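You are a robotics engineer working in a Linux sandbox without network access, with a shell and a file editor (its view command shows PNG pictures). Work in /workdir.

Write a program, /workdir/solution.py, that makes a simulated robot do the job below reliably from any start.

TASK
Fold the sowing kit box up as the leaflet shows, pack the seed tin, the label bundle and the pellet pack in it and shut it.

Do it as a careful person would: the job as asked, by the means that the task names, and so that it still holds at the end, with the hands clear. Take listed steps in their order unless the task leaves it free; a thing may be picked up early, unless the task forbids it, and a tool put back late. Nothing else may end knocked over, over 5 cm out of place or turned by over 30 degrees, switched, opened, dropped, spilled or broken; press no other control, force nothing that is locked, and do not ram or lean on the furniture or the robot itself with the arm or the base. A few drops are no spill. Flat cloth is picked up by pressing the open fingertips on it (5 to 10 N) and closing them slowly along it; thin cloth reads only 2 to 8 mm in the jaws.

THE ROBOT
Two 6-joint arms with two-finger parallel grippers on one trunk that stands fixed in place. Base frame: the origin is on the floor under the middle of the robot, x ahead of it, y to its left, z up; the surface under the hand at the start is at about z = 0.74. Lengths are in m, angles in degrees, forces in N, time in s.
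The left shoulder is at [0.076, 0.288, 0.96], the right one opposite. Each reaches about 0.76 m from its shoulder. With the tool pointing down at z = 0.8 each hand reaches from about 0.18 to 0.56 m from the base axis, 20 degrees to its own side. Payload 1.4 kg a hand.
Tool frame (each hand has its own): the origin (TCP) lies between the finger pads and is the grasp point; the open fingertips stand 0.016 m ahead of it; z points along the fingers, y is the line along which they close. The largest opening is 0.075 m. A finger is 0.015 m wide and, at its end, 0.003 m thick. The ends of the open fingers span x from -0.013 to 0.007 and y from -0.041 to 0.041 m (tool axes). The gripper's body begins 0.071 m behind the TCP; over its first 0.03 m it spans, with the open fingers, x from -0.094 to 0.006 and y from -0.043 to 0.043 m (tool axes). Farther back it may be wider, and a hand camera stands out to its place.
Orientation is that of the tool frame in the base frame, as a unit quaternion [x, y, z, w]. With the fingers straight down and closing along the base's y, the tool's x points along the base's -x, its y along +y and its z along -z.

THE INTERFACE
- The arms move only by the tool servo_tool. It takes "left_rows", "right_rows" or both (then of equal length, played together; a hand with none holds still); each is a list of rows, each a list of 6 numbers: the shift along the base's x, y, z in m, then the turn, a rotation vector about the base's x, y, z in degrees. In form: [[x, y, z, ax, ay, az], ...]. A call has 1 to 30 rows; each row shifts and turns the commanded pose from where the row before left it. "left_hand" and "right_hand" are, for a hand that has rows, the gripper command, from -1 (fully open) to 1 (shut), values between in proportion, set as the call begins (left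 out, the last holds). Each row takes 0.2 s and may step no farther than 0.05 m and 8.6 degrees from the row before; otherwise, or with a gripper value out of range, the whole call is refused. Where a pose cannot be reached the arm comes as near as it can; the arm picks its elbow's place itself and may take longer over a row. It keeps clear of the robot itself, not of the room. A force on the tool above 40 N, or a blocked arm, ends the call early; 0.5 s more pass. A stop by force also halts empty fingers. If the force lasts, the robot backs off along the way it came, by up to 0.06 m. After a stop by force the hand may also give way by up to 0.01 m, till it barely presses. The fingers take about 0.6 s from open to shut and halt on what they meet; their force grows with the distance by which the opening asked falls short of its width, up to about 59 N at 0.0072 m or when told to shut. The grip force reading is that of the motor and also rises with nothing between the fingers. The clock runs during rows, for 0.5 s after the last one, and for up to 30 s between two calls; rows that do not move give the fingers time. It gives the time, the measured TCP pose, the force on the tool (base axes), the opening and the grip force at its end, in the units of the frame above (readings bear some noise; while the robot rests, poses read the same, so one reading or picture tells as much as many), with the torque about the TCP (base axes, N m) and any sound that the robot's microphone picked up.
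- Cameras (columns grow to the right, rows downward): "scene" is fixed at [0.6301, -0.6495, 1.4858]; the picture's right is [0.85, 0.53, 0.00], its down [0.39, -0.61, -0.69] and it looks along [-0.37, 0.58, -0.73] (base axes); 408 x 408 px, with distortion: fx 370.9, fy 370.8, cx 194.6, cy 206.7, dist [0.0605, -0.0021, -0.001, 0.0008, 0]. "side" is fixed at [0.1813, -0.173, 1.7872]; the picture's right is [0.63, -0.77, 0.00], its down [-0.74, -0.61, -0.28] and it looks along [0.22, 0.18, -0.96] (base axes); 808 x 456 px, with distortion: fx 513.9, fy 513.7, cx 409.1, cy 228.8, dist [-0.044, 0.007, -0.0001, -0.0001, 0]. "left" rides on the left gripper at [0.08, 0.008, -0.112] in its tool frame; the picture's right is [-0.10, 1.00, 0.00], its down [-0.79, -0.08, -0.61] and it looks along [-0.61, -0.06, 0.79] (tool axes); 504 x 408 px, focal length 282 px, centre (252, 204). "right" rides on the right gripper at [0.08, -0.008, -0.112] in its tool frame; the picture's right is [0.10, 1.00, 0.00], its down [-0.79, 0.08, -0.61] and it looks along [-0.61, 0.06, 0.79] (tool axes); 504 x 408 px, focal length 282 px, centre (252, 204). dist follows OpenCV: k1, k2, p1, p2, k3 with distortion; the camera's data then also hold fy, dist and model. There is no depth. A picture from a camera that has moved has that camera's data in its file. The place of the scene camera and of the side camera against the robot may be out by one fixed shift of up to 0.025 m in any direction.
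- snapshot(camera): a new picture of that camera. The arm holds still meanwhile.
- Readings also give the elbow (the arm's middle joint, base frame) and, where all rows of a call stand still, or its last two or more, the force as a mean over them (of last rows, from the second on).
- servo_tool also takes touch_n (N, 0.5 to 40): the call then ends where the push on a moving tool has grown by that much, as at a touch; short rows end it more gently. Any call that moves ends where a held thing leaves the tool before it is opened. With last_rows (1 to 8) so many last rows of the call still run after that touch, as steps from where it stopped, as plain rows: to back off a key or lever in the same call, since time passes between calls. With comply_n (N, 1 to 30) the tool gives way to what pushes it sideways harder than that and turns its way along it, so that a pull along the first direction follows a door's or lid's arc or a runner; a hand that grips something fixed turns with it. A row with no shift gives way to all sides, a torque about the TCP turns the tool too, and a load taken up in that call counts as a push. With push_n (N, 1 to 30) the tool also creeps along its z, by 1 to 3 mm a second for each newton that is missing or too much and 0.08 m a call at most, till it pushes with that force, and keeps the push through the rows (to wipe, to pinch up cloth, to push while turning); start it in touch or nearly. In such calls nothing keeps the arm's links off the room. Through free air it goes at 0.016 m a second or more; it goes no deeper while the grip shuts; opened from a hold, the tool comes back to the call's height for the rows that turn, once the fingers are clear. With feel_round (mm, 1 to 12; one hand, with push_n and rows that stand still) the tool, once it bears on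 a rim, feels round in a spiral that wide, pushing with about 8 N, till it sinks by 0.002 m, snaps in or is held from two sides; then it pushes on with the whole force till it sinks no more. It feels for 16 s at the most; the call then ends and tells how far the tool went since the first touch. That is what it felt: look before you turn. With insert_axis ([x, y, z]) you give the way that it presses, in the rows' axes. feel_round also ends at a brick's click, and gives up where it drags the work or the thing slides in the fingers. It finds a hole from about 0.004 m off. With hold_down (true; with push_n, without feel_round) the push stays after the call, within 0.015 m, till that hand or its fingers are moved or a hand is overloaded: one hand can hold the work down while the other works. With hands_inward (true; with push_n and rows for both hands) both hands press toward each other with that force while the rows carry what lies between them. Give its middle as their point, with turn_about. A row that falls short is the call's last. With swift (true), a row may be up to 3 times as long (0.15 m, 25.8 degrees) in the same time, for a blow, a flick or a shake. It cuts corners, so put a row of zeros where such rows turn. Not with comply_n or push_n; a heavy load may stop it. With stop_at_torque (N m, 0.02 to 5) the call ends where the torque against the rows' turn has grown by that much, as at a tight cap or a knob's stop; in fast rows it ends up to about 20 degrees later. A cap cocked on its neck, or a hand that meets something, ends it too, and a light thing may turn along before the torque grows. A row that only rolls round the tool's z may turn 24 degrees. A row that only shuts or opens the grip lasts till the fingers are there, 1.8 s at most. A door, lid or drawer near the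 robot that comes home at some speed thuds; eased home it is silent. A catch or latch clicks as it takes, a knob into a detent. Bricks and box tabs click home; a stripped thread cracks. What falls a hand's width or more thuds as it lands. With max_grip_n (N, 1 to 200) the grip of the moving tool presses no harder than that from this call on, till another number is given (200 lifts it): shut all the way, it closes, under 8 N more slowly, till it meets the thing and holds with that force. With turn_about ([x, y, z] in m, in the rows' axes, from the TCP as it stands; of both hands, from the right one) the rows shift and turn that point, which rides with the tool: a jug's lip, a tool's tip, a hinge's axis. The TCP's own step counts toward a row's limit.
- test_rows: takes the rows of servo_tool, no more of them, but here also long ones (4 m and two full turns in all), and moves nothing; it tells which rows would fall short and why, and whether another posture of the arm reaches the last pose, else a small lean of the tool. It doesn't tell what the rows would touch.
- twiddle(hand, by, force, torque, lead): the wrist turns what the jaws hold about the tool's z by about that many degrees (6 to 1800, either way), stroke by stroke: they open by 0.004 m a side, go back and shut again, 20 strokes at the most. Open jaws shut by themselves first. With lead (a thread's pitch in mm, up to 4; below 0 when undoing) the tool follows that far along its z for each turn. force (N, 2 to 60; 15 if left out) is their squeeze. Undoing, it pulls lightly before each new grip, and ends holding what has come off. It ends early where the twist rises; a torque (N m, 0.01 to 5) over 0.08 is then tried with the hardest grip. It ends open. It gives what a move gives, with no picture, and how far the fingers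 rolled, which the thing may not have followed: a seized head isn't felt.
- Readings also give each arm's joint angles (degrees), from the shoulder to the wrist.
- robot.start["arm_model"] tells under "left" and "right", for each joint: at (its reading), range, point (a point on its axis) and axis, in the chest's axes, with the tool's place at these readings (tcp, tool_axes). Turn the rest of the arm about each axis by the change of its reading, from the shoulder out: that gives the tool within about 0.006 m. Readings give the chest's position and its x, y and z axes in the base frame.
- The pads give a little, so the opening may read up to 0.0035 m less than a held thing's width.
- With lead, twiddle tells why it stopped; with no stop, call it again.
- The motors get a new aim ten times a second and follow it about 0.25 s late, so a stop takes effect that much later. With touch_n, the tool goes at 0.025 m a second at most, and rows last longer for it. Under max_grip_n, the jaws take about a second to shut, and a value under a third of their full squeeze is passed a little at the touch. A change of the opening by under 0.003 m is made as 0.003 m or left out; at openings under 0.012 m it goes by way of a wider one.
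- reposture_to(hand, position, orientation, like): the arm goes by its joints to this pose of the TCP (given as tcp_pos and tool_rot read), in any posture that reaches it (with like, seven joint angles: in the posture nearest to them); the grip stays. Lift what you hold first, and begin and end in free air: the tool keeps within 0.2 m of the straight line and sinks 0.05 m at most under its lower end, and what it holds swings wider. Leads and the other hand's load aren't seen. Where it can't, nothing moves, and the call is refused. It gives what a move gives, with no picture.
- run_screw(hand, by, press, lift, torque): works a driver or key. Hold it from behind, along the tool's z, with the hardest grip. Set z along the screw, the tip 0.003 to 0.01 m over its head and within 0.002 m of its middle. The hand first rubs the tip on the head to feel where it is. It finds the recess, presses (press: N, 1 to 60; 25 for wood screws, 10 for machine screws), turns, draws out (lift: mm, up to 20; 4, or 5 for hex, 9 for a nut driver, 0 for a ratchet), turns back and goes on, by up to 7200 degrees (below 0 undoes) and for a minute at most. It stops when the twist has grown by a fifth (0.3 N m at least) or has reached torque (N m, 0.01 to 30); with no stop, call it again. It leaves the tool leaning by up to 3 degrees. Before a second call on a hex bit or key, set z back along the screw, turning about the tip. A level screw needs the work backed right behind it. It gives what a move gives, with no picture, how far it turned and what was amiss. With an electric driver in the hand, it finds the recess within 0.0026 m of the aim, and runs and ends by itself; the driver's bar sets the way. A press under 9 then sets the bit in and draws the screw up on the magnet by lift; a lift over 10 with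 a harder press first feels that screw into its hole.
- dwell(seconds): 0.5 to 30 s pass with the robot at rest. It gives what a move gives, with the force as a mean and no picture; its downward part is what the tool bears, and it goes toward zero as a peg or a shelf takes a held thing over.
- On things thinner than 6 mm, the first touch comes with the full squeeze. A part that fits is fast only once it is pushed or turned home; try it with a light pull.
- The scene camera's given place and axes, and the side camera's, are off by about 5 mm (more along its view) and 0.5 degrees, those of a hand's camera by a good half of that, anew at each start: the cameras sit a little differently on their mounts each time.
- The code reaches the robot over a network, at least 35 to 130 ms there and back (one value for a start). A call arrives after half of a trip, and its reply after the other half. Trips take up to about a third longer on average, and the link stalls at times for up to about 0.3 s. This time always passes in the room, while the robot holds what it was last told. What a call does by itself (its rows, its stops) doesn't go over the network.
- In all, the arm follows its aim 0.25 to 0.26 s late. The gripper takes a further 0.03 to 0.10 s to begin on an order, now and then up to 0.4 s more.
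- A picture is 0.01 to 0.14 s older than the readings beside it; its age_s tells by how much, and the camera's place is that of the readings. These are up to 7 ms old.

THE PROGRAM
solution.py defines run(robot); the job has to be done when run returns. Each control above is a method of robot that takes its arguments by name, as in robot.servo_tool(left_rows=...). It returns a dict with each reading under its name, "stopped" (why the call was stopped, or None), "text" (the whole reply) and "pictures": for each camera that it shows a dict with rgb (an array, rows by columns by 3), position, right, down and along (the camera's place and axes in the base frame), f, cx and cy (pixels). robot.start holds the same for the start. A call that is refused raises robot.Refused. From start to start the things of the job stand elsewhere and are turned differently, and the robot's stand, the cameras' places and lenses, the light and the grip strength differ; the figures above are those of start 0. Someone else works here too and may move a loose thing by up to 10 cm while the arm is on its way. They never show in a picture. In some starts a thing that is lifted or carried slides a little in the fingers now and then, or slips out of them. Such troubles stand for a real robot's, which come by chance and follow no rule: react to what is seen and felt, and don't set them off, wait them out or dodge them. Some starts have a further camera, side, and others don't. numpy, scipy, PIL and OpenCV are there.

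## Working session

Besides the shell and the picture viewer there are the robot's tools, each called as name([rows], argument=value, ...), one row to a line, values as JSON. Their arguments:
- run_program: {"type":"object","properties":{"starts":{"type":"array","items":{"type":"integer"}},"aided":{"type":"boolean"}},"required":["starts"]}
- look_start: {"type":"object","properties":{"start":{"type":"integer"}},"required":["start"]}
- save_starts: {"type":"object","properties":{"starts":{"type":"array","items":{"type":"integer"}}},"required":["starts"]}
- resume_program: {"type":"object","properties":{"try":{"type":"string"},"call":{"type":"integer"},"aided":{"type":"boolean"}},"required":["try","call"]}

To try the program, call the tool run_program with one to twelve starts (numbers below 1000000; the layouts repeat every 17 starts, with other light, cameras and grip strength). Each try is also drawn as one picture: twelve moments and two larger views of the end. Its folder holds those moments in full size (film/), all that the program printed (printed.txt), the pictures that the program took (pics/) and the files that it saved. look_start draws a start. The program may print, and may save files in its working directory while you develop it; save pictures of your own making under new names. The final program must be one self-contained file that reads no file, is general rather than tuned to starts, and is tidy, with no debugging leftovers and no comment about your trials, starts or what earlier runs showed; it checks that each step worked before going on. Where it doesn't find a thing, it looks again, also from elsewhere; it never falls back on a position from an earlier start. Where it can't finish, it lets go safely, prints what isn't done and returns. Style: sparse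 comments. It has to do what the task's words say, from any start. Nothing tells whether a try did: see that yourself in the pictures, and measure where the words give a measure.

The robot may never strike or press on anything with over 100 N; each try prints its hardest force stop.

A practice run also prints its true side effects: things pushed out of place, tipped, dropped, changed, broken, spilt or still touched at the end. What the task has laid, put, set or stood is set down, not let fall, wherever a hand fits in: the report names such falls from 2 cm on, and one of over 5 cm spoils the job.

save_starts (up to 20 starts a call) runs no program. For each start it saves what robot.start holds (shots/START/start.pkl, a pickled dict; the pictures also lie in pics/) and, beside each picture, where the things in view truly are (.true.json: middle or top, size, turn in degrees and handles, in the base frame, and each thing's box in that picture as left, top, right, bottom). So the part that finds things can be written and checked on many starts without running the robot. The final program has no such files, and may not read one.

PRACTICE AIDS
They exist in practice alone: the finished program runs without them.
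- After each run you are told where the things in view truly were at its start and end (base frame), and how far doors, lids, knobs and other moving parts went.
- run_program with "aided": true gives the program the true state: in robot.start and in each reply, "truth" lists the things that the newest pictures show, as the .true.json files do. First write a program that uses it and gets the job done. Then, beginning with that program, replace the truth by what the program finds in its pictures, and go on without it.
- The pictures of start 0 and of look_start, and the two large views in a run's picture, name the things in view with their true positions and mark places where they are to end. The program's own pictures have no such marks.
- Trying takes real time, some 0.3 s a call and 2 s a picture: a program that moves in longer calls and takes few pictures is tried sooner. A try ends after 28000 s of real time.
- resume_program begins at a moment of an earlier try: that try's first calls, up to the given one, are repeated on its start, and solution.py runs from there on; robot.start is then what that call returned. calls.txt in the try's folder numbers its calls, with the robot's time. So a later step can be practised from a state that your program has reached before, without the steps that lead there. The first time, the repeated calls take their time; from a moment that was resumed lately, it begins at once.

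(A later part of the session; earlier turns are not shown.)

```bash
cd /workdir && cat src/f_two.py && diff /tmp/src_ctx14/f_two.py src/f_two.py
```

```text
    def stances(self, hand, spots, states, press):
        """Ways to press on the card with shut fingers, the best first: quality, joints, footing, place, axes and corner."""
        places = self.box.world(np.c_[spots, np.full(len(spots), CARD)])
        q, margin = ik(hand, places[:, None] - apply(UPRIGHT, LOWEST), UPRIGHT)
        spot, i = np.nonzero((margin > 7) & (self.on_table(places) > 0.015)[:, None])
        q = q[spot, i]
        room = np.minimum(np.minimum(margin[spot, i] - 4, 20), self.rooms(hand, q, 0, raised(states)))
        quality = room - 0.3 * spot - 8 * (1 + UPRIGHT[i, 2, 2]) - np.maximum(press - most_press(hand, q, LOWEST[i]), 0)
        best = np.argsort(np.where(room > 3, -quality, np.inf))[:min((room > 3).sum(), 300)]
        return quality[best], q[best], vec(*map(footing, spots))[spot[best]], places[spot[best]], UPRIGHT[i[best]], LOWEST[i[best]]

    def pair(self, works, spots, states, press, push, what):
        """The best way for one hand to work while the other holds against its push.
        Works are (room, cost, hand, joints, aimed joints, width, result)."""
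        best, result, holds = -np.inf, None, {}
        works = [(room, cost + self.whim(), *rest) for room, cost, *rest in works]
        for room, cost, hand, q, aims, width, value in sorted(works, key=lambda w: w[1] - worth(w[0]))[:120]:
            other = OTHER[hand]
            if worth(room) - cost <= best:
                break
            if other not in holds:
                quality, joints, levers, *stance = self.stances(other, spots, states, press)
                aimed = pressing(other, *stance, press, -0.65 * push * (1, 1, 0))
                holds[other] = np.minimum(quality, joint_room(aimed) + 4), arm_spheres(other, joints, 0), arm_spheres(other, aimed, 0), levers, stance
            quality, spheres, aimed, levers, (places, R, corners) = holds[other]
            middle = fk(hand, q)[0].mean(0)
            twist = np.abs(np.cross(middle - places, push)[:, 2]) * 0.085 / levers
            crossed = np.maximum(SIDE[hand] * (places[:, 1] - middle[1]) + 0.04, 0)
            merit = 0.4 * quality - 240 * np.maximum(twist - 0.25, 0) ** 2 - 100 * crossed - 8 - cost
            k = np.flatnonzero(worth(room) + merit > best)
            if len(k):
                way = np.vstack([q, *[moved(hand, q[n], 0.06 * EZ) for n in (0, len(q) // 2)]])
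                gap = np.minimum(sphere_gap(arm_spheres(hand, way, width), spheres[k]).min(0) - 0.012,
                                 sphere_gap(arm_spheres(hand, aims, width), aimed[k]).min(0) + 0.002)
                total = worth(np.minimum(500 * gap, room)) + merit[k]
                if total.max() > best:
                    best, i = total.max(), k[np.argmax(total)]
                    result = value, (other, places[i], R[i], corners[i], press), best
        if result is None:
            raise OutOfReach(f'no way to reach {what} with both hands')
        return result

    def hold(self, hand, place, R, point, press):
        arms = self.arms
        self.travel(hand, solve(hand, place + 0.07 * EZ, R, point), 0)
        lead = arms.settle(hand, place + 0.008 * EZ, R, point, 0.003)
        arms.move(hand, solve(hand, place + lead, R, point, -3 * EZ), step=0.004)
        place = np.r_[arms.point(hand, point)[:2], place[2]]
        arms.move(hand, pressing(hand, place, R, point, press), step=0.012)
        self.holder = hand, place, R, point, press
        self.held_at = arms.point(hand, point)

    def let_go(self):
        if not self.holder:
            return
        hand, place, R, point, _ = self.holder
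        self.holder = None
        place = np.r_[self.arms.point(hand, point)[:2], place[2]]
        self.arms.move(hand, [solve(hand, place + h * EZ, R, point) for h in (0, 0.02, 0.07)], step=0.02)

    def slid(self):
        hand, _, _, point, _ = self.holder
        return (self.arms.point(hand, point) - self.held_at) * (1, 1, 0)

    def bear(self, hand, path, push, width=None, share=0.65, **options):
        """Moves the working hand while the holding one takes up its push."""
        other, place, R, corner, press = self.holder
        paths = {hand: path, other: [pressing(other, place, R, corner, press, -share * push * (1, 1, 0))]}
        self.arms.run(paths, None if width is None else {hand: width}, **{'step': 0.012, **options})

    def follow(self, hand, places, R, point, forces, widths=None, limit=14, stride=0.008, free=None, **options):
        """Leads a point of the tool along places on the box, a stride ahead of where it has got to.
        Along the free directions it keeps up the force and lets the card decide the place."""
        arms = self.arms
        way = np.r_[0, np.cumsum(np.linalg.norm(np.diff(places, axis=0), axis=1))]
        lead, felt, goal, stuck, off = np.zeros(6), forces[0], 0, 0, np.zeros(3)
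        for _ in range(int(2 * way[-1] / stride) + 6):
            aim = solve(hand, places[goal] + off + self.slid(), R[goal], point[goal], forces[goal]) + lead
            self.bear(hand, [aim], felt, None if widths is None else widths[goal], **options)
            here, felt = arms.point(hand, point[goal]) - self.slid(), arms.force(hand, point[goal])
            at = np.argmin(np.linalg.norm(places - here, axis=1))
            say('      err', goal, at, fmt((places[goal] - here) @ self.box.axes * 1e3, 0), 'slid', fmt(self.slid() @ self.box.axes * 1e3, 0), 'ff', fmt(forces[goal] @ self.box.axes), 'felt', fmt(felt @ self.box.axes))
            stuck += np.linalg.norm(felt) > limit or -felt[2] > most_press(hand, arms.joints(hand), point[goal]) - 1
            if way[at] > way[-1] - 0.0015 or stuck > 1:
                break
            if not stuck:
                if free is not None:
                    off = free[at] * np.clip(free[at] @ (here - places[at]), -0.008, 0.008)
                lead += 0.75 * (solve(hand, places[goal] + off + self.slid(), R[goal], point[goal]) - arms.joints(hand))
                goal = min(np.searchsorted(way, way[at] + stride), len(way) - 1)
        return at

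    def touching(self, box, name, spot, R, shape):
        """Where the tool must be to touch the outer face of a panel with its nose over a spot; and the point that touches."""
        _, crease, out, outline = PANELS[name]
        axes, t = box.frames()[name]
        local = axes.T @ R
        p = np.r_[spot, 0] - local @ shape[0]
        points = p[:, None] + shape @ np.swapaxes(local, 1, 2)
        over = ((points[..., :2] > outline.min(0) - 0.007) & (points[..., :2] < outline.max(0) + 0.007)).all(-1)
        depth = np.where(over, points[..., 2], -1)
        p[:, 2] -= depth.max(1)
        weight = np.exp((depth - depth.max(1, keepdims=True)) / 0.0005)
        return p @ axes.T + t, (weight @ shape) / weight.sum(1, keepdims=True)

    def pushing(self, box, creases, place):
        """The force at a place that holds these creases as the box has them."""
        levers = [np.cross(axis, place - point) for point, axis in map(box.hinge, creases)]
        moments = [self.box.spring(n, box.angles[n]) for n in creases]
        return np.linalg.lstsq(np.r_[levers, 0.006 * np.eye(3)], np.r_[moments, 0, 0, 0], rcond=None)[0]

    def take_hold(self, stance):
        self.park(OTHER[stance[0]])
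        self.hold(*stance)

    def push(self, name, states, spot, spots, press=20, limit=14, tilts=(0, 15, 30, 42), seconds=0):
        """Pushes a panel through these states with shut fingers."""
        box, arms = self.box, self.arms
        angles = vec(*[s.angles[name] for s in states])
        way = box.hinge(name)[1][2]
        turns = (0, 0.45, 0.8) if abs(way) > 0.5 else (0,)
        azimuth, tilt, spin, turn = grid(range(0, 360, 45), tilts, range(0, 360, 30), turns)
        shape, works = finger_points(0), []
        for hand in HANDS:
            keep = np.arange(len(spin))
            score = np.full(len(spin), 20.0)
            cost = 0.08 * tilt
            joints = np.zeros((len(spin), 6, 6))
            for k, n in enumerate(np.linspace(0, len(states) - 1, 6).round().astype(int)):
                R = leaning(azimuth[keep], tilt[keep], spin[keep] + way * turn[keep] * angles[n])
                p, point = self.touching(states[n], name, spot, R, shape)
                joints[keep, k], margin = ik(hand, p, R)
                ok = margin > 4
                keep, margin, point = keep[ok], margin[ok], point[ok]
                room = self.rooms(hand, joints[keep, k], 0, states[n].slabs([name]), tip=-1)
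                score[keep] = np.minimum(score[keep], np.minimum(margin, room))
                stand_off = apply(R[ok], point - NOSE) @ states[n].frames()[name][0][:, 2]
                cost[keep] += (140 if k < 4 else 50) * np.maximum(stand_off - 0.008, 0)
                keep = keep[score[keep] > 2]
            works += [(score[i], cost[i], hand, joints[i], joints[i], 0, (hand, i)) for i in keep]
        middle = states[len(states) // 2]
        place = middle.frames()[name][0] @ np.r_[spot, 0] + middle.frames()[name][1]
        (hand, i), stance, _ = self.pair(works, spots, states[::len(states) // 4], press, self.pushing(middle, [name], place), 'the ' + name)
        say(name, hand, azimuth[i], tilt[i], spin[i], turn[i], 'hold', stance[0], fmt(box.local(stance[1]) * 1e3), fmt(-stance[2][:, 2], 2))
        R = leaning(azimuth[i], tilt[i], spin[i] + way * turn[i] * angles)
        p, point = map(np.concatenate, zip(*[self.touching(s, name, spot, r[None], shape) for s, r in zip(states, R)]))
        places = p + apply(R, point)
        say('   contact', fmt(np.linalg.norm(point - NOSE, axis=1)[::6] * 1e3, 0), fmt([1e3 * (r @ (c - NOSE)) @ s.frames()[name][0][:, 2] for r, c, s in zip(R, point, states)][::6], 0))
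        forces = [0.8 * self.pushing(s, [name], c) for s, c in zip(states, places)]
        self.take_hold(stance)
        start = places[0] - 0.016 * states[0].frames()[name][0][:, 2]
        self.travel(hand, solve(hand, start + 0.05 * EZ, R[0], point[0]), 0)
        arms.move(hand, solve(hand, start, R[0], point[0]), step=0.015)
        self.follow(hand, places, R, point, forces, limit=limit)
        if seconds:
            arms.call('dwell', seconds=seconds)
        back = np.flatnonzero(angles > rest_after(angles[-1]) - 35)[::-4]
        path = [solve(hand, places[k], R[k], point[k]) for k in back]
        last = back[-1]
        away = places[last] - 0.008 * states[last].frames()[name][0][:, 2]
        arms.move(hand, path + [solve(hand, away + h * EZ, R[last], point[last]) for h in (0, 0.05)], step=0.02)

    def fold_ear(self, name, bend, spots, seconds=0):
        box = self.box
        side, crease, out, _ = PANELS[name]
        spot = vec(np.sign(crease[0]) * 0.099, crease[1] + 0.044 * out[1])
        states = [box.bent({name: a, side: np.interp(a, (0, 40, 150), (box.angles[side], min(box.angles[side], 81), min(box.angles[side], 81) - 4))}) for a in np.linspace(box.angles[name], bend, 49)]
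        self.push(name, states, spot, spots, seconds=seconds)
        self.box = box.bent({name: rest_after(bend)})

    def right_side(self, name, spots):
        """Pushes a side in till its ears stand on the base."""
        box = self.box
        states = [box.bent({name: a}) for a in np.linspace(min(box.angles[name], 85), 107, 13)]
        self.push(name, states, vec(np.sign(PANELS[name][1][0]) * 0.118, 0), spots, 14, 8, (0, 15, 30))
        self.righted.add(name)
        self.box = box.bent({name: 90})

    def astride_works(self, out, states, places, rolls, points, widths, forces, skip, cost=0.0):
        """The ways to lead a finger along places with the jaws across a crease."""
        works = []
        for hand, flip, lean in itertools.product(HANDS, (1, -1), range(-40, 41, 10)):
            R, point = self.astride_tool(out, rolls, points, flip, lean)
            q, margin = ik(hand, places - apply(R, point), R)
            if margin.min() > 3:
                aims = solve(hand, places, R, point, forces)
                room = min(self.rooms(hand, a, w, s.slabs(skip)) for a, w, s in zip(q, widths, states))
                room = min(room, margin.min(), joint_room(aims).min() + 4, 500 * trunk_gap(arm_spheres(hand, aims, WIDE)).min() + 4, 20)
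                works.append((room, 0.15 * abs(lean) + cost, hand, q, aims, np.mean(widths), (hand, flip, lean, q)))
        return works

    def astride_tool(self, out, rolls, points, flip, lean):
        corner = low_corner(self.box.axes @ astride(out, 0, lean, flip))
        return self.box.axes @ astride(out, rolls, lean, flip), points * (1, flip, 1) + corner * EX

    def edge_path(self, name, states, spot, rolls, widths, bites):
        """How the outer finger carries a flap by its edge through these states, its tip so far below that edge."""
        _, crease, out, _ = PANELS[name]
        frames = [s.frames()[name] for s in states]
        edge = edge_of(name) + spot * np.cross(out, EZ)
        edges, radial = vec(*[t + R @ edge for R, t in frames]), vec(*[R @ out for R, _ in frames])
        slope = wrap(np.degrees(np.arctan2(radial[:, 2], radial @ self.box.axes @ out)) - 90) + 90
        floor = TABLE + np.where(self.on_table(edges) < -0.01, -0.007, 0.004)
        bites = np.minimum(bites, np.where(slope < 90, (edges[:, 2] - floor) / cosd(rolls), 1))
        down = np.where((slope > 90 + rolls)[:, None], radial, rot(self.box.hinge(name)[1], rolls) @ EZ)
        return edges - bites[:, None] * down, np.c_[0 * widths, widths / 2, 0 * widths + TIP], edges, radial

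    def wall_path(self, name, angles, spot, last_roll):
        states = [self.box.bent({name: a}) for a in angles]
        rolls, widths = np.interp(angles, (3, 17, 50, 130), (-16, -10, -10, last_roll)), np.interp(angles, (3, 17, 45, 90), (0.06, 0.05, 0.05, 0.02))
        places, points, edges, radial = self.edge_path(name, states, spot, rolls, widths, np.interp(angles, (80, 130), (0.015, 0.008)))
        forces = vec(*[0.8 * self.pushing(s, [name], p) for s, p in zip(states, edges)])
        return (states, places, rolls, points, widths, forces - np.interp(angles, (20, 55), (5, 0))[:, None] * radial), radial

    def fold_over(self, name, bend, spots, holds, seconds=0):
        """Bends a flap whose edge is off the table right over, so that it springs back to upright."""
        arms, out = self.arms, PANELS[name][2]
        works = []
        for spot, last_roll in itertools.product(spots, (-25, -10, 10)):
            path, _ = self.wall_path(name, np.linspace(self.box.angles[name], bend, 7), spot, last_roll)
            found = self.astride_works(out, *path, self.box.flat() + [name], 0.05 * abs(last_roll + 10) + 40 * abs(spot - spots[0]))
            works += [(*w[:6], (*w[6], spot, last_roll)) for w in found]
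        (hand, flip, lean, q, spot, last_roll), stance, _ = self.pair(works, holds, path[0], 20, path[5][1], 'the ' + name)
        say(name, hand, flip, lean, spot, last_roll, 'hold', stance[0], fmt(self.box.local(stance[1]) * 1e3), fmt(-stance[2][:, 2] @ self.box.axes, 2))
        self.take_hold(stance)
        angles = np.linspace(self.box.angles[name], bend, 61)
        (_, places, rolls, points, widths, forces), radial = self.wall_path(name, angles, spot, last_roll)
        R, point = self.astride_tool(out, rolls, points, flip, lean)
        self.come_to(hand, places[0] + 0.01 * self.box.axes @ out, R[0], point[0], widths[0])
        at = self.follow(hand, places, R, point, forces, widths, limit=27, free=radial * np.interp(angles, (35, 60), (1, 0))[:, None])
        if seconds:
            arms.call('dwell', seconds=seconds)
        back = np.flatnonzero((angles > min(rest_after(angles[at]) - 15, angles[at] - 8)) & (angles <= angles[at]))[::-4]
        self.leave(hand, places[back], R[back], point[back], 0.04)
        self.box = self.box.bent({name: max(rest_after(angles[at]), self.box.angles[name])})

    def come_to(self, hand, place, R, point, width):
        self.travel(hand, solve(hand, place + self.slid() + 0.06 * EZ, R, point), width)
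        self.arms.settle(hand, place + self.slid(), R, point, 0.003)

    def leave(self, hand, places, R, point, width=None):
        path = [solve(hand, p + self.slid(), r, c) for p, r, c in zip(places, R, point)]
        self.bear(hand, path + [solve(hand, places[-1] + self.slid() + 0.055 * EZ, R[-1], point[-1])], np.zeros(3), width, step=0.02)

    def front(self, wall, over):
        top = np.interp(over, (0, 55, 120, 180), (0, 10, 68, 85))
        return self.box.but(front_wall=wall, wall_top=top, inner_wall=over - top)

    def raise_front(self, holds):
        arms, angles = self.arms, self.box.angles
        first, begun = angles['front wall'], angles['wall top'] + angles['inner wall']
        wall = np.linspace(first, 92, 61)
        states = [self.front(a, np.interp(a, (first, first + 12, 92), (begun, max(begun, 42), max(begun, 58)))) for a in wall]
        rolls, widths = 0 * wall - 25, 0 * wall + 0.04
        places, points, edges, _ = self.edge_path('inner wall', states, 0, rolls, widths, np.interp(wall, (40, 70), (0.026, 0.018)))
        forces = vec(*[0.8 * self.pushing(s, FRONT, p) for s, p in zip(states, edges)])
        path = [a[::10] for a in (states, places, rolls, points, widths, forces)]
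        (hand, flip, lean, q), stance, _ = self.pair(self.astride_works(-EY, *path, FRONT), holds, path[0], 14, forces[30], 'the front wall')
        say('front', hand, flip, lean, 'hold', stance[0], fmt(self.box.local(stance[1]) * 1e3), fmt(-stance[2][:, 2] @ self.box.axes, 2))
        self.take_hold(stance)
        R, point = self.astride_tool(-EY, rolls, points, flip, lean)
        self.come_to(hand, places[0] - 0.012 * self.box.axes[:, 1], R[0], point[0], 0.04)
        at = self.follow(hand, places, R, point, forces, widths, limit=9, stride=0.012)
        back = np.arange(at, min(at - 1, 14), -4)
        self.leave(hand, places[back], R[back], point[back])
        self.box, self.righted = self.front(rest_after(wall[at]), 25), set()

    def roll_path(self):
        """The inner fingertip bears on the inner wall while the outer finger comes to back the front wall.
        A wall that is curled already is first pushed upright by the outer finger."""
        angles, axes = self.box.angles, self.box.axes
        first, begun = angles['front wall'], angles['wall top'] + angles['inner wall']
        curled = begun > 75
        bent = min(begun, 125) if curled else max(begun + 22, 50)
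        over = np.r_[np.interp(range(30), (18, 29), (min(begun, bent), bent)), np.linspace(bent, 150, 32)[1:]]
        wall = np.interp(over, (55, 85, 125, 145), (91, 85, 85, 89))
        wall[:30] = np.linspace(first, wall[29], 30)
        rolls = np.interp(over, (100, 150), (-25, 0))
        states = [self.front(a, b) for a, b in zip(wall, over)]
        places = self.on_panel(states, 'inner wall', np.interp(over, (50, 150), (-0.15, -0.17)))
        jaws = axes @ astride(-EY, rolls, 0, 1)
        outside = np.stack([self.on_panel(states, 'front wall', 0 * wall + y) for y in np.linspace(-0.08, -0.1255, 24)], 1)
        spans = (outside - places[:, None]) @ jaws
        widths = np.where(spans[..., 2] < 0.003, spans[..., 1], 0).max(1)
        inward = np.interp(range(61), (0, 22, 31, 45, 60), (0.5, 5 if curled else 1.8, 5, 3.5, 2.5))
        press = np.interp(over - over[0], (0, 25, 50), (0, 4, 7.5)) * np.interp(over, (90, 150), (1, 0.55))
        forces = np.c_[0 * over, inward, -press] @ axes.T
        if curled:
            tips = self.on_panel(states, 'front wall', 0 * wall - 0.115)
            share = np.interp(range(61), (29, 40), (1, 0))
            places += share[:, None] * (tips - WIDE * jaws[..., 1] - places)
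            widths += share * (WIDE - widths)
        else:
            widths = np.maximum(widths, np.interp(over, (90, 135), (0.056, 0.03), right=0))
        points = np.c_[0 * widths, -widths / 2 - np.interp(over, (60, 120), (0.003, 0)), 0 * widths + TIP]
        return (states, places, rolls, points, widths, forces), over

    def roll_front(self, holds):
        """Rolls the wall over the ears, squeezes it shut and rocks it, lightly held, till its tabs drop into their slots."""
        arms, box = self.arms, self.box
        whole, over = self.roll_path()
        _, places, rolls, points, widths, forces = whole
        rocked = self.front(90, 180), box.world(vec(0, -0.078, 0.022)), 20, TIP * EZ, 0.02, -6 * EZ
        path = [np.array([*a[::10], last]) for a, last in zip(whole, rocked)]
        works = [(w[0], 4 * w[1], *w[2:]) for w in self.astride_works(-EY, *path, FRONT + ['left front ear', 'right front ear', 'base'])]
        (hand, flip, lean, q), stance, total = self.pair(works, holds, path[0], 14, path[5][3], 'the front wall')
        say('roll', round(total, 1), hand, flip, lean, 'hold', stance[0], fmt(self.box.local(stance[1]) * 1e3), fmt(-stance[2][:, 2] @ self.box.axes, 2))
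        self.take_hold(stance)
        self.righted = set()
        R, point = self.astride_tool(-EY, rolls, points, flip, lean)
        self.come_to(hand, places[0] - 0.027 * box.axes[:, 1] + 0.004 * EZ, R[0], point[0], widths[0])
        at = self.follow(hand, places, R, point, forces, widths, limit=18, max_grip_n=22)
        if over[at] < 108:
            back = np.arange(at, -1, -5)
            self.leave(hand, places[back], R[back], point[back], WIDE)
            return
        place = box.world(vec(0, -0.0732, np.clip(arms.point(hand, NOSE)[2] - TABLE, 0.017, 0.022))) + self.slid()
        self.bear(hand, [solve(hand, place, R[-1], NOSE, -2 * EZ)] * 5, np.zeros(3), 0, max_grip_n=50)
        squeezed = arms.jaws(hand, 0, 50)
        say('  squeezed', round(squeezed * 1e3, 1))
        if 0.004 < squeezed < 0.025:
            self.rock(hand)
        place, axes = arms.point(hand, NOSE), arms.pose(hand)[1]
        arms.move(hand, [solve(hand, place, axes, NOSE)] * 3, 0.06, max_grip_n=200)
        arms.move(hand, solve(hand, place + 0.07 * EZ, rot(box.hinge('front wall')[1], -10) @ R[-1], NOSE), step=0.015)
        self.box = box.bent(ROLLED)

    def rock(self, hand):
        """Leans the jaws inward with the rolled wall in them, which draws its inner half down."""
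        arms, axis, pivot = self.arms, self.box.hinge('front wall')[1], NOSE - 0.017 * EZ
        place, R = arms.point(hand, pivot), arms.pose(hand)[1]
        arms.jaws(hand, 0, 32)
        for roll in (5, 10, 15, 20, 24, 28):
            self.bear(hand, [solve(hand, place, rot(axis, roll) @ R, pivot, -min(roll / 1.5, 8) * EZ)] * 2, np.zeros(3))
            if arms.clicks > 1:
                break
        arms.move(hand, solve(hand, place, rot(axis, roll) @ R, pivot, -2 * EZ))
        arms.move(hand, arms.aimed(hand), arms.width(hand) + 0.005, max_grip_n=200)

    def seat_front(self):
        """Presses on top of the rolled wall, so that its tabs click home."""
        if self.attempt > 1:
            self.roll_front(INSIDE)
        for x in (0, -0.045, 0.045):
            if self.arms.clicks < 2:
                self.let_go()
                self.press_wall(self.box.world(vec(x, -0.072, 0.052)))

    def press_wall(self, place):
        box, options = self.box, []
        for hand, azimuth, tilt, spin in itertools.product(HANDS, range(0, 360, 45), (0, 10, 20), (90, 270)):
            R = box.axes @ leaning(azimuth, tilt, spin)
            q, margin = ik(hand, place - R @ NOSE, R)
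            keywords = dict(width=0, other=arm_spheres(OTHER[hand], PARK[OTHER[hand]], WIDE))
            options.append((0.3 * tilt + max(25 - most_press(hand, q, NOSE), 0), hand, q[None], margin, keywords, (hand, R)))
        hand, R = self.choose(options, 'the top of the front wall')
        self.take_hold((hand, place, R, NOSE, 6))
        for press in (12, 19, 26):
            self.arms.move(hand, pressing(hand, self.holder[1], R, NOSE, press), step=0.012)

    def overhang(self, name):
        return -self.on_table(self.box.world(edge_of(name)))

    def lift_edge(self, name, spots):
        """One fingertip pins the card at a crease while the other catches the flap's edge and rolls it up."""
        arms, box = self.arms, self.box
        _, crease, out, _ = PANELS[name]
        inset, reach = 0.003, reach_of(name)
        width, span = reach + inset + 0.012, reach * cosd(box.angles[name]) - 0.005
        parked = {h: arm_spheres(OTHER[h], PARK[OTHER[h]], WIDE) for h in HANDS}
        if -0.013 < self.overhang(name) < 0.004:
            raise OutOfReach(f'the {name} ends at the edge of the table')

        def pad(R, flip, opening, share=1.0):
            return vec(low_corner(R), -flip * (opening / 2 + 0.001) * (2 * share - 1), TIP)

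        options = []
        for hand, flip, lean, spot, top in itertools.product(HANDS, (1, -1), range(-28, 29, 7), spots, (55, 48, 42)):
            place = box.world(crease + spot * np.cross(out, EZ) - inset * out + CARD / 2 * EZ)
            R = box.axes @ astride(out, np.linspace(-3, top, 4), lean, flip)
            point = pad(R[0], flip, width)
            q, margin = ik(hand, place - R @ point, R)
            if margin.min() > 2 and self.on_table(place) > 0.016:
                aims = pressing(hand, place, R, point, 20)
                margin = min(margin.min(), joint_room(aims).min() + 3, 500 * trunk_gap(arm_spheres(hand, aims, WIDE)).min())
                weak = max(19 - most_press(hand, q[0], point), 0)
                cost = lean ** 2 / 40 + 30 * abs(spot - spots[0]) + 1.5 * weak + (55 - top) ** 2 / 30
                keywords = dict(width=width, slabs=box.slabs(box.flat() + [name]), other=parked[hand])
                options.append((cost, hand, q, margin + 7 * (margin > 3), keywords, (hand, flip, lean, top, place)))
        hand, flip, lean, top, place = self.choose(options, 'the ' + name)
        say('lift', name, hand, flip, lean, top, fmt(box.local(place) * 1e3))
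        axis, level = box.hinge(name)[1], box.axes @ astride(out, -2.8, lean, flip)
        R = level

        def at(place, roll, opening, press, share=1.0):
            axes, point = rot(axis, roll) @ R, pad(R, flip, opening, share)
            return pressing(hand, place + axes @ (point - pad(R, flip, opening)), axes, point, press)

        def anchor():
            return arms.point(hand, pad(R, flip, arms.width(hand)))

        self.park(OTHER[hand])
        self.travel(hand, at(place + 0.06 * EZ, 0, width, 0), width)
        lead = arms.settle(hand, place + 0.008 * EZ, R, pad(R, flip, width))
        arms.move(hand, at(place + lead, 0, width, 2), step=0.004)
        place = np.r_[anchor()[:2], place[2]]
        for _ in range(3):
            arms.move(hand, at(place, 0, width, 19, 0.7), step=0.012)
            askew = rotvec(arms.pose(hand)[1] @ level.T) @ axis
            say('  askew', round(askew, 1))
            if abs(askew) < 0.6:
                break
            R = rot(axis, -np.clip(askew, -2.5, 2.5)) @ R
        place = np.r_[anchor()[:2], place[2]] + 0.004 * box.axes @ out
        arms.move(hand, [at(place, 0, span, 19, 0.7)] * 3, span, step=0.003, max_grip_n=26)
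        say('  closed', round(arms.width(hand) * 1e3, 1), round(arms.reading[hand + '_grip_force']), 'asked', round(span * 1e3, 1))
        arms.move(hand, [at(anchor(), 0, span, 19, 0.85)] * 3, 0, max_grip_n=15)
        held = arms.width(hand)
        say('  shut', round(held * 1e3, 1), round(arms.reading[hand + '_grip_force']), 'askew', round(rotvec(arms.pose(hand)[1] @ level.T) @ axis, 1))
        place, roll = anchor(), (top + 3) * (held > span - 0.005)
        arms.move(hand, [at(place, a, held, 19) for a in np.linspace(0, roll, 14)[1:]])
        say('  rolled', round(arms.width(hand) * 1e3, 1), round(arms.reading[hand + '_grip_force']))
        arms.move(hand, at(anchor(), roll, held, 5), min(arms.width(hand) + 0.004, WIDE), step=0.012, max_grip_n=200)
        arms.move(hand, [at(anchor(), roll, width, 3)] * 2, width)
        place = anchor() - 0.004 * box.axes @ out
        arms.move(hand, [at(place + h * EZ, roll * share, width, 0) for h, share in ((0.006, 1), (0.012, 0.6), (0.03, 0.2), (0.07, 0))])
        self.box = box.bent({name: 17})
310c310
<         arms.clicks, self.righted = 0, set()
---
>         self.righted = set()
312c312
<         self.come_to(hand, places[0] - 0.014 * box.axes[:, 1] + 0.004 * EZ, R[0], point[0], widths[0])
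---
>         self.come_to(hand, places[0] - 0.027 * box.axes[:, 1] + 0.004 * EZ, R[0], point[0], widths[0])
327c327
<         self.box = box.but(front_wall=90, wall_top=75, inner_wall=104)
---
>         self.box = box.bent(ROLLED)
349d348
<         self.box = self.box.but(front_wall=90, wall_top=81, inner_wall=98)
394c393,394
<         axis, R = box.hinge(name)[1], box.axes @ astride(out, -2.6, lean, flip)
---
>         axis, level = box.hinge(name)[1], box.axes @ astride(out, -2.8, lean, flip)
>         R = level
407c407,414
<         arms.move(hand, at(np.r_[anchor()[:2], place[2]], 0, width, 19, 0.6), step=0.012)
---
>         place = np.r_[anchor()[:2], place[2]]
>         for _ in range(3):
>             arms.move(hand, at(place, 0, width, 19, 0.7), step=0.012)
>             askew = rotvec(arms.pose(hand)[1] @ level.T) @ axis
>             say('  askew', round(askew, 1))
>             if abs(askew) < 0.6:
>                 break
>             R = rot(axis, -np.clip(askew, -2.5, 2.5)) @ R
413,414c420,421
<         say('  shut', round(held * 1e3, 1), round(arms.reading[hand + '_grip_force']))
<         place, roll = anchor(), (top + 3) * (held > span - 0.009)
---
>         say('  shut', round(held * 1e3, 1), round(arms.reading[hand + '_grip_force']), 'askew', round(rotvec(arms.pose(hand)[1] @ level.T) @ axis, 1))
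>         place, roll = anchor(), (top + 3) * (held > span - 0.005)
```

```bash
cd /workdir && cat src/d_eyes.py
```

```text
FINGERTIPS = vec((0.0062, -0.0391, 0.0145), (0.0062, 0.0391, 0.0145))
ZEROS, SHIFT, TILT, CAMERA_SHIFT, CAMERA_TURN = slice(0, 6), slice(6, 9), slice(9, 11), slice(11, 14), slice(14, 17)
RIG_SPREAD = vec(0.7, 0.5, 0.5, 2.5, 2, 2.5, 15, 15, 15, 0.3, 0.3, 2.5, 2.5, 2.5, 0.3, 0.3, 0.3)
RIG_SIZE = 2 * len(RIG_SPREAD)
SURPRISE = 400
PAIRS = {('front wall', 'inner wall'): grid(range(0, 97, 8), range(0, 113, 8)).T,
         ('back wall', 'lid'): np.r_[grid(range(0, 61, 6), range(0, 73, 6)).T, [(88, a) for a in (70, 78, 86, 94)]]}
PLAY = vec(0.16, 0.12, 0.08, 0.17, 0.22, 0.25)


def sample(image, uv):
    at = (uv.reshape(len(uv), -1, 2) - 0.5).astype('f4')
    return cv2.remap(image, at, None, cv2.INTER_LINEAR).reshape(uv.shape[:-1] + image.shape[2:])


def outline_points(step=0.006):
    """For each panel: points along its edges, their outward directions, points all over it, its bounds, and which edges are cut."""
    marks = {}
    for name, (_, _, _, outline) in PANELS.items():
        rows = []
        for a, b in zip(outline, np.roll(outline, -1, 0)):
            out = unit(vec(b[1] - a[1], a[0] - b[0]))
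            out *= np.sign(out @ (a - outline.mean(0)))
            n = int(np.linalg.norm(b - a) / step)
            rows += [(*(a + (b - a) * (k + 0.5) / n), 0, *out, 0) for k in range(n)]
        rows = np.array(rows)
        tabs = (rows[:, 1] < -0.177) & (np.abs(np.abs(rows[:, 0]) - 0.046) < 0.02)
        inner = grid(*[np.linspace(lo, hi, 2 * int((hi - lo) / 0.013) + 3)[1::2] for lo, hi in zip(outline.min(0), outline.max(0))]).T
        hull = ConvexHull(outline).equations
        inner = inner[(inner @ hull[:, :2].T + hull[:, 2] < -0.002).all(1)]
        creases = [panel[1:3] for child, panel in PANELS.items() if panel[0] and name in (child, panel[0])]
        cut = np.all([np.abs((rows[:, :3] - crease) @ out) > 0.001 for crease, out in creases], axis=0)
        marks[name] = rows[~tabs, :3], rows[~tabs, 3:], np.c_[inner, np.full(len(inner), CARD / 2)], hull, cut[~tabs]
    return marks


MARKS = outline_points()


def family(name):
    """A panel and all that hang on it."""
    return [name] + [n for child, panel in PANELS.items() if panel[0] == name for n in family(child)]


def swing(name):
    return np.arange(-60 if 'ear' in name else 0, 125, 4)


def blocked(box, eye, points, names=PANELS, ahead=0.0):
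    """Whether these panels cross each line of sight more than so far ahead of its point."""
    rays = points - eye
    limit = 1 - ahead / np.linalg.norm(rays, axis=1)
    hit = np.zeros(len(points), bool)
    for name in names:
        R, t = box.frames()[name]
        origin, local, hull = (eye - t) @ R, rays @ R, MARKS[name][3]
        along = (CARD / 2 - origin[2]) / (local[:, 2] + 1e-12)
        crossing = origin[:2] + along[:, None] * local[:, :2]
        hit |= (along < limit) & (along > 0) & ((crossing @ hull[:, :2].T + hull[:, 2]).max(1) < 0)
    return hit


def masked(image, uv):
    """The sum of an image over the convex hull of these pixels."""
    low = np.maximum(np.floor(uv.min(0)), 0).astype(int)
    window = image[low[1]:max(int(uv[:, 1].max()) + 1, 0), low[0]:max(int(uv[:, 0].max()) + 1, 0)]
    if not window.size:
        return 0.0
    fine = 4 if window.size < 3000 else 1
    mask = np.zeros((fine * window.shape[0], fine * window.shape[1]), 'u1')
    cv2.fillConvexPoly(mask, cv2.convexHull((((uv - low) * fine - 0.5) * 8).astype('i4')), 255, shift=3)
    return float((cv2.resize(mask, window.shape[::-1], interpolation=cv2.INTER_AREA) * window).sum()) / 255


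class View:
    """A picture from a hand's camera. Colours are judged against the tint that the table has in that camera."""

    def __init__(self, hand, picture, mount, width, tint=None):
        self.hand, self.f, self.centre = hand, picture['f'], vec(picture['cx'], picture['cy'])
        tool = camera_axes(picture) @ mount[1].T
        self.joints = ik(hand, picture['position'] - tool @ mount[0], tool, NOMINAL)[0]
        self.play = np.zeros(6)
        self.rgb = np.asarray(picture['rgb'], 'f4') + 3
        self.place, self.axes = mount
        self.free = np.ones(self.rgb.shape[:2], 'f4')
        shape = hand_points(hand, round(width, 3))
        shape = shape[(shape[:, 0] < 0.009) & (shape[:, 2] > -0.09)]
        fingers = [shape[(shape[:, 1] * s >= 0) & (shape[:, 2] > -0.06)] for s in (-1, 1)]
        for part in fingers + [shape[shape[:, 2] < -0.06] * (1, 1.1, 1)]:
            cv2.fillConvexPoly(self.free, cv2.convexHull(self.project(part).astype('i4')), 0)
        self.free = cv2.erode(self.free, np.ones((13, 13)))
        free = self.free > 0
        red, green, blue = cv2.split(cv2.GaussianBlur(self.rgb, (0, 0), 0.7))
        hue = np.log(np.dstack([red / blue, green * green / (red * blue)]))
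        if tint is None:
            lit = hue[free & (green > 85) & (blue < 245)]
            tint = np.median(lit[lit[:, 0] < np.percentile(lit[:, 0], 3) + 0.18], axis=0)
        self.tint, (self.warm, leaf) = tint, cv2.split(hue - tint)
        self.table = free & (self.warm < 0.14) & (leaf < 0.25) & (green > 45) & (blue < 245)
        self.brown = free & (self.warm > np.where(red > 250, 0.28, 0.42)) & (leaf > -0.2) & (leaf < 0.3)
        self.white = free & ~self.table & ~self.brown & (np.abs(leaf) < 0.2) & (blue > 130)
        level = np.median(green[self.table]) if self.table.any() else 130
        self.bare = self.table & (green < min(1.4 * level, (level + 255) / 2))
        self.glare = free & ~self.table & (green > 238)
        self.keys = {'seed tin': free & (leaf > 0.3) & (self.warm < 0.35) & (green > 25),
                     'label bundle': free & (leaf < -0.2) & (self.warm > 0.8),
                     'pellet pack': free & (leaf > np.where(self.glare, 0.19, 0.3)) & (self.warm > 0.45)}
        self.card = self.brown.astype('f4') - self.table
        self.sides = self.card - (self.white & ((red < 250) | (self.warm < 0.17)))
        self.gradient = np.dstack(np.gradient(cv2.GaussianBlur(np.log(green), (0, 0), 0.6))[::-1])

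    def project(self, points):
        p = (points - self.place) @ self.axes
        return p[..., :2] / np.maximum(p[..., 2:], 0.01) * self.f + self.centre

    def rays(self, uv):
        return np.c_[(uv - self.centre) / self.f, np.ones(len(uv))] @ self.axes.T

    def ground(self, uv, z):
        rays = self.rays(uv)
        return self.place + rays * (z - self.place[2]) / np.minimum(rays[:, 2:], -0.01)

    def slope(self, points, normals):
        """How the picture of each point moves along a normal as the point moves."""
        depth = (points - self.place) @ self.axes[:, 2]
        along = ((self.project(points) - self.centre) * normals).sum(1)
        return np.c_[self.f * normals, -along] @ self.axes.T / depth[:, None]

    def edges(self, box, names):
        """The visible edge points of these panels: places, pixels, normals, panels, which have no card beyond, which are cut."""
        parts = []
        for name in names:
            (R, t), (points, out, _, _, cut) = box.frames()[name], MARKS[name]
            points, along = points @ R.T + t, np.c_[-out[:, 1], out[:, 0], out[:, 2]] @ R.T
            parts.append((points, along, out @ R.T, np.tile(R[:, 2], (len(out), 1)), np.full(len(out), name, object), cut))
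        points, along, out, up, owner, cut = map(np.concatenate, zip(*parts))
        normals = unit((self.project(points + 0.001 * along) - self.project(points))[:, ::-1] * (1, -1) + 1e-9)
        slope = self.slope(points, normals)
        sign = np.sign((slope * out).sum(1, keepdims=True))
        normals, slope = normals * sign, slope * sign
        points = points + CARD * up * ((slope * up).sum(1, keepdims=True) > 0)
        uv = self.project(points)
        seen = (sample(self.free, uv) > 0.9) & ~blocked(box, self.place, points, ahead=0.008)
        beyond = points + 3.5 * slope / (slope * slope).sum(1, keepdims=True)
        return points[seen], uv[seen], normals[seen], owner[seen], ~blocked(box, self.place, beyond[seen], ahead=-1), cut[seen]

    def rims(self, box, names, reach):
        """Where card meets table near these panels' outline: places, how they move the picture, misses in pixels, panels."""
        points, uv, normals, owner, outer, _ = self.edges(box, names)
        if not outer.any():
            return np.zeros((0, 3)), np.zeros((0, 3)), np.zeros(0), owner[:0]
        points, uv, normals, owner = points[outer], uv[outer], normals[outer], owner[outer]
        steps = np.arange(-reach - 2.5, reach + 2.6, 0.5)
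        line = uv[:, None] + steps[:, None] * normals[:, None]
        card, warm = sample(self.sides, line), sample(self.warm, line)
        drop = warm[:, 3:-7] - warm[:, 7:-3]
        strength = np.where((card[:, :-10] > 0.5) & (card[:, 10:] < -0.5), drop * (1 - 0.4 * (steps[5:-5] / reach) ** 2), 0)
        i, k = np.arange(len(uv)), np.clip(strength.argmax(1), 1, strength.shape[1] - 2)
        a, b, c = drop[i, k - 1], drop[i, k], drop[i, k + 1]
        miss = steps[k + 5] - 0.35 + 0.5 * np.clip(0.5 * (a - c) / np.minimum(a - 2 * b + c, -1e-6), -1, 1)
        found = strength[i, k] > 0.1
        return points[found], self.slope(points[found], normals[found]), miss[found], owner[found]

    def cover(self, box):
        mask = np.zeros(self.free.shape, 'u1')
        for name in PANELS:
            cv2.fillConvexPoly(mask, cv2.convexHull((self.project(box.corners(name)) * 8 - 4).astype('i4')), 1, shift=3)
        return mask > 0

    def agreement(self, box, names):
        """How well the box covers the card that is seen, and these panels' cut edges lie on edges of the picture."""
        score = float(self.sides[self.cover(box)].sum())
        if not names:
            return score
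        _, uv, normals, _, _, cut = self.edges(box, names)
        if cut.any():
            contrast = np.abs((sample(self.gradient, uv[cut]) * normals[cut]).sum(1))
            score += 25 * (np.minimum(contrast / 0.06, 1) - 0.3).sum()
        return score

    def evidence(self, name, box):
        """Pictures of what speaks for and against a thing, each with the part of it that it bears on."""
        key = self.keys[name]
        if name == 'label bundle':
            body = key | (self.brown | self.white) & ~self.cover(box)
            return [((0.95,), body.astype('f4') - self.bare), ((0.22, BAND_OFFSET), 4 * key - 2 * self.free)]
        if name == 'seed tin':
            return [((), np.maximum(1.5 * key, 0.8 * (self.white | self.table & ~self.bare)) - self.bare - self.brown)]
        return [((), np.maximum(key, 0.5 * self.glare) - self.table - (self.brown & ~self.glare))]


def camera_axes(picture):
    return Rot.from_matrix(np.c_[picture['right'], picture['down'], picture['along']]).as_matrix()


def turning(axis, point):
    """The twist of a turn by one degree."""
    return np.radians(np.r_[axis, np.cross(point, axis)])


class Eyes:
    """The hand cameras. The rig holds, for each arm, the errors of its build and of its camera's mount (degrees and mm)."""

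    def __init__(self, arms):
        self.arms, self.mounts, self.tints = arms, {}, {}
        self.rig, self.certainty = np.zeros(RIG_SIZE), np.diag(np.tile(RIG_SPREAD, 2) ** -2.0)
        sag = self.certainty @ np.tile(-0.7 * (np.arange(len(RIG_SPREAD)) == TILT.start + 1), 2)
        for hand in HANDS:
            (p, R), picture = arms.read(hand), arms.reading['pictures'][hand]
            self.mounts[hand] = (picture['position'] - p) @ R, R.T @ camera_axes(picture)
            # Whatever an arm's errors, its readings are about right straight ahead of its shoulder.
            ahead = shoulder(hand) + (0.29, 0, -0.08)
            twists = self.pose(hand, ik(hand, ahead, DOWN)[0])[2]
            twists[CAMERA_SHIFT.start:] = 0
            J = (np.cross(twists[:, :3], ahead) + twists[:, 3:]) / 0.002
            self.certainty[self.part(hand), self.part(hand)] += J @ J.T
        self.rig = self.known = np.linalg.solve(self.certainty, sag)

    @staticmethod
    def part(hand):
        return slice(0, RIG_SIZE // 2) if hand == 'left' else slice(RIG_SIZE // 2, RIG_SIZE)

    def builds(self):
        errors = zip(HANDS, self.rig.reshape(2, -1))
        return {h: (NOMINAL[h][0] + e[SHIFT] / 1000, rot(EX, e[TILT][0]) @ rot(EY, e[TILT][1]), e[ZEROS]) for h, e in errors}

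    def take(self, hand):
        picture = self.arms.call('snapshot', camera=hand)['pictures'][hand]
        view = View(hand, picture, self.mounts[hand], self.arms.width(hand), self.tints.get(hand))
        self.tints[hand] = view.tint
        self.place(view)
        return view

    def pose(self, hand, q):
        """A camera's true place and axes, and the twists by which the rig's errors move it."""
        error, (place, axes) = self.rig[self.part(hand)], self.mounts[hand]
        p, R, points, joints = chain(hand, q, self.builds())
        place = p + R @ (place + error[CAMERA_SHIFT] / 1000)
        twists = [*map(turning, joints, points), *np.eye(6)[3:] / 1000, turning(EX, points[0]), turning(EY, points[0]),
                  *np.c_[0 * R, R.T / 1000], *[turning(a, place) for a in R.T]]
        return place, R @ Rot.from_rotvec(error[CAMERA_TURN], degrees=True).as_matrix() @ axes, np.array(twists)

    def place(self, view):
        view.place, view.axes, twists = self.pose(view.hand, view.joints + view.play)
        return twists

    def sight_fingers(self, views):
        """Corrects a camera's mount by where it shows the open fingertips."""
        view, part = views[0], self.part(views[0].hand)
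        place, axes = view.place, view.axes = self.mounts[view.hand]
        light = np.max([v.rgb.max(2) for v in views], axis=0)
        for tip, (u, v) in zip(FINGERTIPS, view.project(FINGERTIPS).astype(int)):
            window = cv2.resize(light[v - 22:v + 22, u - 22:u + 22], None, fx=4, fy=4)
            dark, bright = np.percentile(window[-30:], 15), np.median(window[:20])
            labels = cv2.connectedComponents((window < (dark + bright) / 2).astype('u1'))[1]
            rows, columns = np.nonzero(labels == np.bincount(labels[-1], labels[-1] > 0).argmax())
            if bright > 1.4 * dark and rows.min() > 0:
                top = rows < rows.min() + 12
                seen = vec(u - 22, v - 22) + (vec(columns[top].mean(), rows[top].mean()) + 0.5) / 4
                slope, J = view.slope(np.tile(tip, (2, 1)), np.eye(2)), np.zeros((2, RIG_SIZE))
                J[:, part.start + CAMERA_SHIFT.start:part.stop] = -np.c_[slope / 1000, np.radians(np.cross(tip - place, slope))]
                miss = seen - view.project(tip) - J @ self.rig
                if miss @ np.linalg.solve(np.eye(2) + J @ np.linalg.solve(self.certainty, J.T), miss) < 16:
                    self.certainty += J.T @ J
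                    self.rig = self.known = self.rig + np.linalg.solve(self.certainty, J.T @ miss)
        self.place(view)

    def locate(self, views, box, reach, turn, step=0.012):
        """The pose near a guess at which the box best covers the card that is seen, and how well it does."""
        spots = grid(np.arange(-0.16, 0.17, 0.02), np.arange(-0.21, 0.35, 0.02), [0]).T
        inner = np.vstack([MARKS[n][2][::2] @ R.T + t for n, (R, t) in box.frames().items()])
        spots = box.world(spots[cdist(spots[:, :2], box.local(inner)[:, :2]).min(1) < 0.035])
        points = np.vstack([inner, spots])
        labels = [np.r_[np.ones(len(inner)), -1.0 * ~blocked(box, v.place, spots, ahead=-1)] for v in views]
        shifts = grid(*[np.arange(-r, r + step / 2, step) for r in np.broadcast_to(reach, 2)], [0]).T
        best = -np.inf, box
        for yaw in box.yaw + np.arange(-turn, turn + 1, 500 * step):
            moved = Box(box.x, box.y, yaw).world(box.local(points)) + shifts[:, None]
            scores = sum(sample(v.card, v.project(moved)) @ label for v, label in zip(views, labels))
            x, y, _ = shifts[np.argmax(scores)]
            best = max(best, (scores.max(), Box(box.x + x, box.y + y, wrap(yaw), box.angles)), key=lambda b: b[0])
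        return best[1], best[0] / len(points)

    def fit(self, views, box, reaches, creases=(), names=PANELS, calibrate=False):
        """Fits the box's pose, these creases (name -> spread), the joints' play and maybe the rig to the card's outline."""
        creases, start = dict(creases), box
        rig = slice(3 + len(creases), 3 + len(creases) + RIG_SIZE)
        spread = np.r_[0.05, 0.05, 15, list(creases.values()), np.ones(RIG_SIZE), np.tile(PLAY, len(views))]
        prior = np.diag(spread ** -2.0)
        prior[rig, rig] = self.certainty * (1 if calibrate else 1e6)
        x = np.r_[np.zeros(rig.start), (self.rig - self.known) * calibrate, np.ravel([v.play for v in views])]
        for reach in reaches:
            rows, misses = [], []
            for i, view in enumerate(views):
                twists = self.place(view)
                points, slope, miss, owner = view.rims(box, names, reach)
                moments, J = np.c_[np.cross(points, slope), slope], np.zeros((len(miss), len(x)))
                J[:, :3] = np.c_[slope[:, :2], moments @ turning(EZ, vec(box.x, box.y, 0))]
                for k, name in enumerate(creases):
                    J[:, 3 + k] = moments @ turning(*box.hinge(name)[::-1]) * np.isin(owner, family(name))
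                J[:, rig][:, self.part(view.hand)] = -moments @ twists.T
                J[:, rig.stop + 6 * i:][:, ZEROS] = -moments @ twists[ZEROS].T
                rows.append(J)
                misses.append(miss)
            J, miss, step = np.vstack(rows), np.concatenate(misses), np.zeros(len(x))
            for scale in np.geomspace(reach, max(reach / 6, 0.6), 5):
                weight = 1 / (1 + ((miss - J @ step) / scale) ** 2) / max(scale, 0.8) ** 2
                certainty = J.T @ (J * weight[:, None]) + prior
                step = np.linalg.solve(certainty, J.T @ (weight * miss) - prior @ x)
            x += step
            box = Box(start.x + x[0], start.y + x[1], start.yaw + x[2], start.angles)
            box = box.bent({n: start.angles[n] + a for n, a in zip(creases, x[3:])})
            self.rig = self.known + x[rig] if calibrate else self.rig
            for view, play in zip(views, x[rig.stop:].reshape(-1, 6)):
                view.play = play.copy()
                self.place(view)
        return box, np.linalg.inv(certainty)[rig, rig]

    def calibrate(self, views, box):
        """Finds the arms' errors from views of the flat blank, taking them in one by one."""
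        for n in range(1, len(views) + 1):
            box, _ = self.fit(views[:n], box, (32, 20, 12, 6), calibrate=True)
        box, spread = self.fit(views, box, (4, 3, 2), calibrate=True)
        self.known, self.certainty = self.rig, np.linalg.inv(spread)
        MEASURED.update(self.builds())
        return box

    def scan(self, views, box, names, angles, gain=0):
        """The best of these angles for these creases. With a gain, the outline alone must show it to be better by so much."""
        states = [box] + [box.bent(dict(zip(names, a))) for a in np.reshape(angles, (-1, len(names)))]
        scores = vec(*[sum(v.agreement(s, [] if gain else family(names[0])) for v in views) for s in states])
        return states[np.argmax(scores)] if scores.max() > scores[0] + gain else box

    def trace(self, views, box, changed, loose):
        """Fits the box from a pose near the true one. The changed creases may have any angle, the loose ones a little more or less."""
        steady = [n for n in PANELS if not any(n in family(c) for c in changed)]
        box = self.fit(views, box, (24, 12, 6, 3), names=steady)[0]
        for _ in range(2):
            for pair, angles in PAIRS.items():
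                if set(pair) <= set(changed):
                    box = self.scan(views, box, pair, angles)
            for name in changed:
                if name not in ('back wall', 'lid'):
                    box = self.scan(views, box, [name], swing(name))
        nudges = vec(-1, 1, -2, 2, -4, 4, -6, 6, -9, 9)
        pairs = [(a, b) for a in changed + loose for b in changed + loose if b in family(a)[1:] and 'ear' not in b]
        for names in (pairs + [[name] for name in changed + loose]) * 3:
            box = self.scan(views, box, names, vec(*[box.angles[n] for n in names]) + np.outer(nudges, (1, -1)[:len(names)]))
        return self.fit(views, box, (3, 2), dict.fromkeys(changed + loose, 1.5))[0]

    def track(self, views, box, changed, loose):
        """The box as these views show it, even if it has been moved or other creases have been bent."""

        def score(state):
            return sum(v.agreement(state, PANELS) for v in views)

        best = self.trace(views, box, changed, loose)
        for guess in (box, best):
            found = self.locate(views, guess, 0.108, 30)[0]
            if np.hypot(found.x - best.x, found.y - best.y) > 0.014 or abs(wrap(found.yaw - best.yaw)) > 7:
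                best = max(best, self.trace(views, found, changed, loose), key=score)
        for name in PANELS:
            if name not in changed + ['wall top'] and abs(best.angles[name]) > 8:
                bent = self.scan(views, best, [name], swing(name), SURPRISE)
                if bent is not best:
                    say('   surprise', name, round(best.angles[name]), round(bent.angles[name]), round(score(bent) - score(best)))
                    best = self.trace(views, bent, changed, loose + [name])
        return best

    def spot(self, views, name, box, allowed):
        """Finds a thing by its colour and fits its outline, or returns None."""
        evidence, seeds, best = [v.evidence(name, box) for v in views], [], (0.45, None)
        for view in views:
            _, _, stats, centres = cv2.connectedComponentsWithStats(cv2.dilate(view.keys[name].astype('u1'), np.ones((3, 3))))
            for place in view.ground(centres[1:][stats[1:, 4] > 40] + 0.5, TABLE + 0.014):
                if allowed(place) and all(np.linalg.norm(place - s) > 0.02 for s in seeds):
                    seeds.append(place)
        for x, y, _ in seeds:
            z = TABLE + CARD * (slab_gap(vec((x, y, TABLE)), box.slabs()) < 0.002)

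            def fits(pose):
                item = Item(name, (*pose[:2], z), pose[2])
                return [sum(masked(image, v.project(item.points(*part))) for part, image in e) for v, e in zip(views, evidence)]

            def refined(pose):
                for step in np.repeat((0.008, 0.004, 0.002, 0.001, 0.0005), 3):
                    pose = max(pose + step * moves, key=lambda p: sum(fits(p)))
                return pose

            moves, offset = np.r_[[[0, 0, 0]], np.eye(3), -np.eye(3)] * (1, 1, 1000), BAND_OFFSET * (name == 'label bundle')
            starts = [max((vec(x - offset * cosd(a), y - offset * sind(a), a) for a in range(first, first + 180, 15)), key=lambda p: sum(fits(p)))
                      for first in (0, 180)[:1 + (offset > 0)]]
            pose = max(map(refined, starts), key=lambda p: sum(fits(p)))
            item = Item(name, (*pose[:2], z), pose[2])
            areas = [cv2.contourArea(cv2.convexHull(v.project(item.points()).astype('f4'))) for v in views]
            best = max(best, ((np.array(fits(pose)) / (np.array(areas) + 50)).max(), item), key=lambda b: b[0])
        return best[1]


def plan_view(views, step=0.004):
    """The table's plane in cells, and for each view which of them look like table, card or paper, and which it sees."""
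    x, y = np.meshgrid(np.arange(0.1, 0.95, step), np.arange(-0.7, 0.7, step), indexing='ij')
    cells = np.dstack([x, y, 0 * x + TABLE])
    return cells, [np.moveaxis(sample(np.dstack([v.table, v.brown, v.white, v.free]).astype('f4'), v.project(cells)) > 0.5, 2, 0) for v in views]


def find_table(views, box):
    """Half-planes that bound the part of the table top that was seen."""
    cells, layers = plan_view(views)
    votes = sum(2.0 * table - seen for table, _, _, seen in layers)
    top = cv2.morphologyEx((votes > 0).astype('u1'), cv2.MORPH_OPEN, np.ones((5, 5)))
    top |= slab_gap(cells[..., None, :], box.slabs()) < 0.012
    _, labels, stats, _ = cv2.connectedComponentsWithStats(top)
    inside = (labels == 1 + np.argmax(stats[1:, 4])) & (votes > 0)
    return ConvexHull(cells[inside][:, :2]).equations


def find_leaflet(views):
    """The leaflet's foot is the nearest long line along which the table gives way to white paper."""
    cells, layers = plan_view(views)
    foot = np.any([table[:-5] & table[1:-4] & ~table[2:-3] & white[4:-1] & white[5:] for table, _, white, _ in layers], axis=0)
    points, lines = cells[2:-3][foot], []
    for angle in np.arange(-40, 40.5, 1):
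        across, along = (points @ rot(EZ, angle))[:, :2].T
        for offset in np.arange(0.35, 0.9, 0.003):
            on = np.unique(np.round(along[np.abs(across - offset) < 0.005] / 0.004)) * 0.004
            run = max(np.split(on, np.flatnonzero(np.diff(on) > 0.05) + 1), key=len)
            if len(run) > 30:
                ends = vec((offset, run[0], TABLE), (offset, max(run[-1], run[0] + LEAFLET_WIDTH), TABLE)) @ rot(EZ, angle).T
                lines.append((len(run), ends))
    if lines:
        nearest = min(ends[:, 0].mean() for _, ends in lines)
        return Leaflet(*max((line for line in lines if line[1][:, 0].mean() < nearest + 0.06), key=lambda line: line[0])[1])
```

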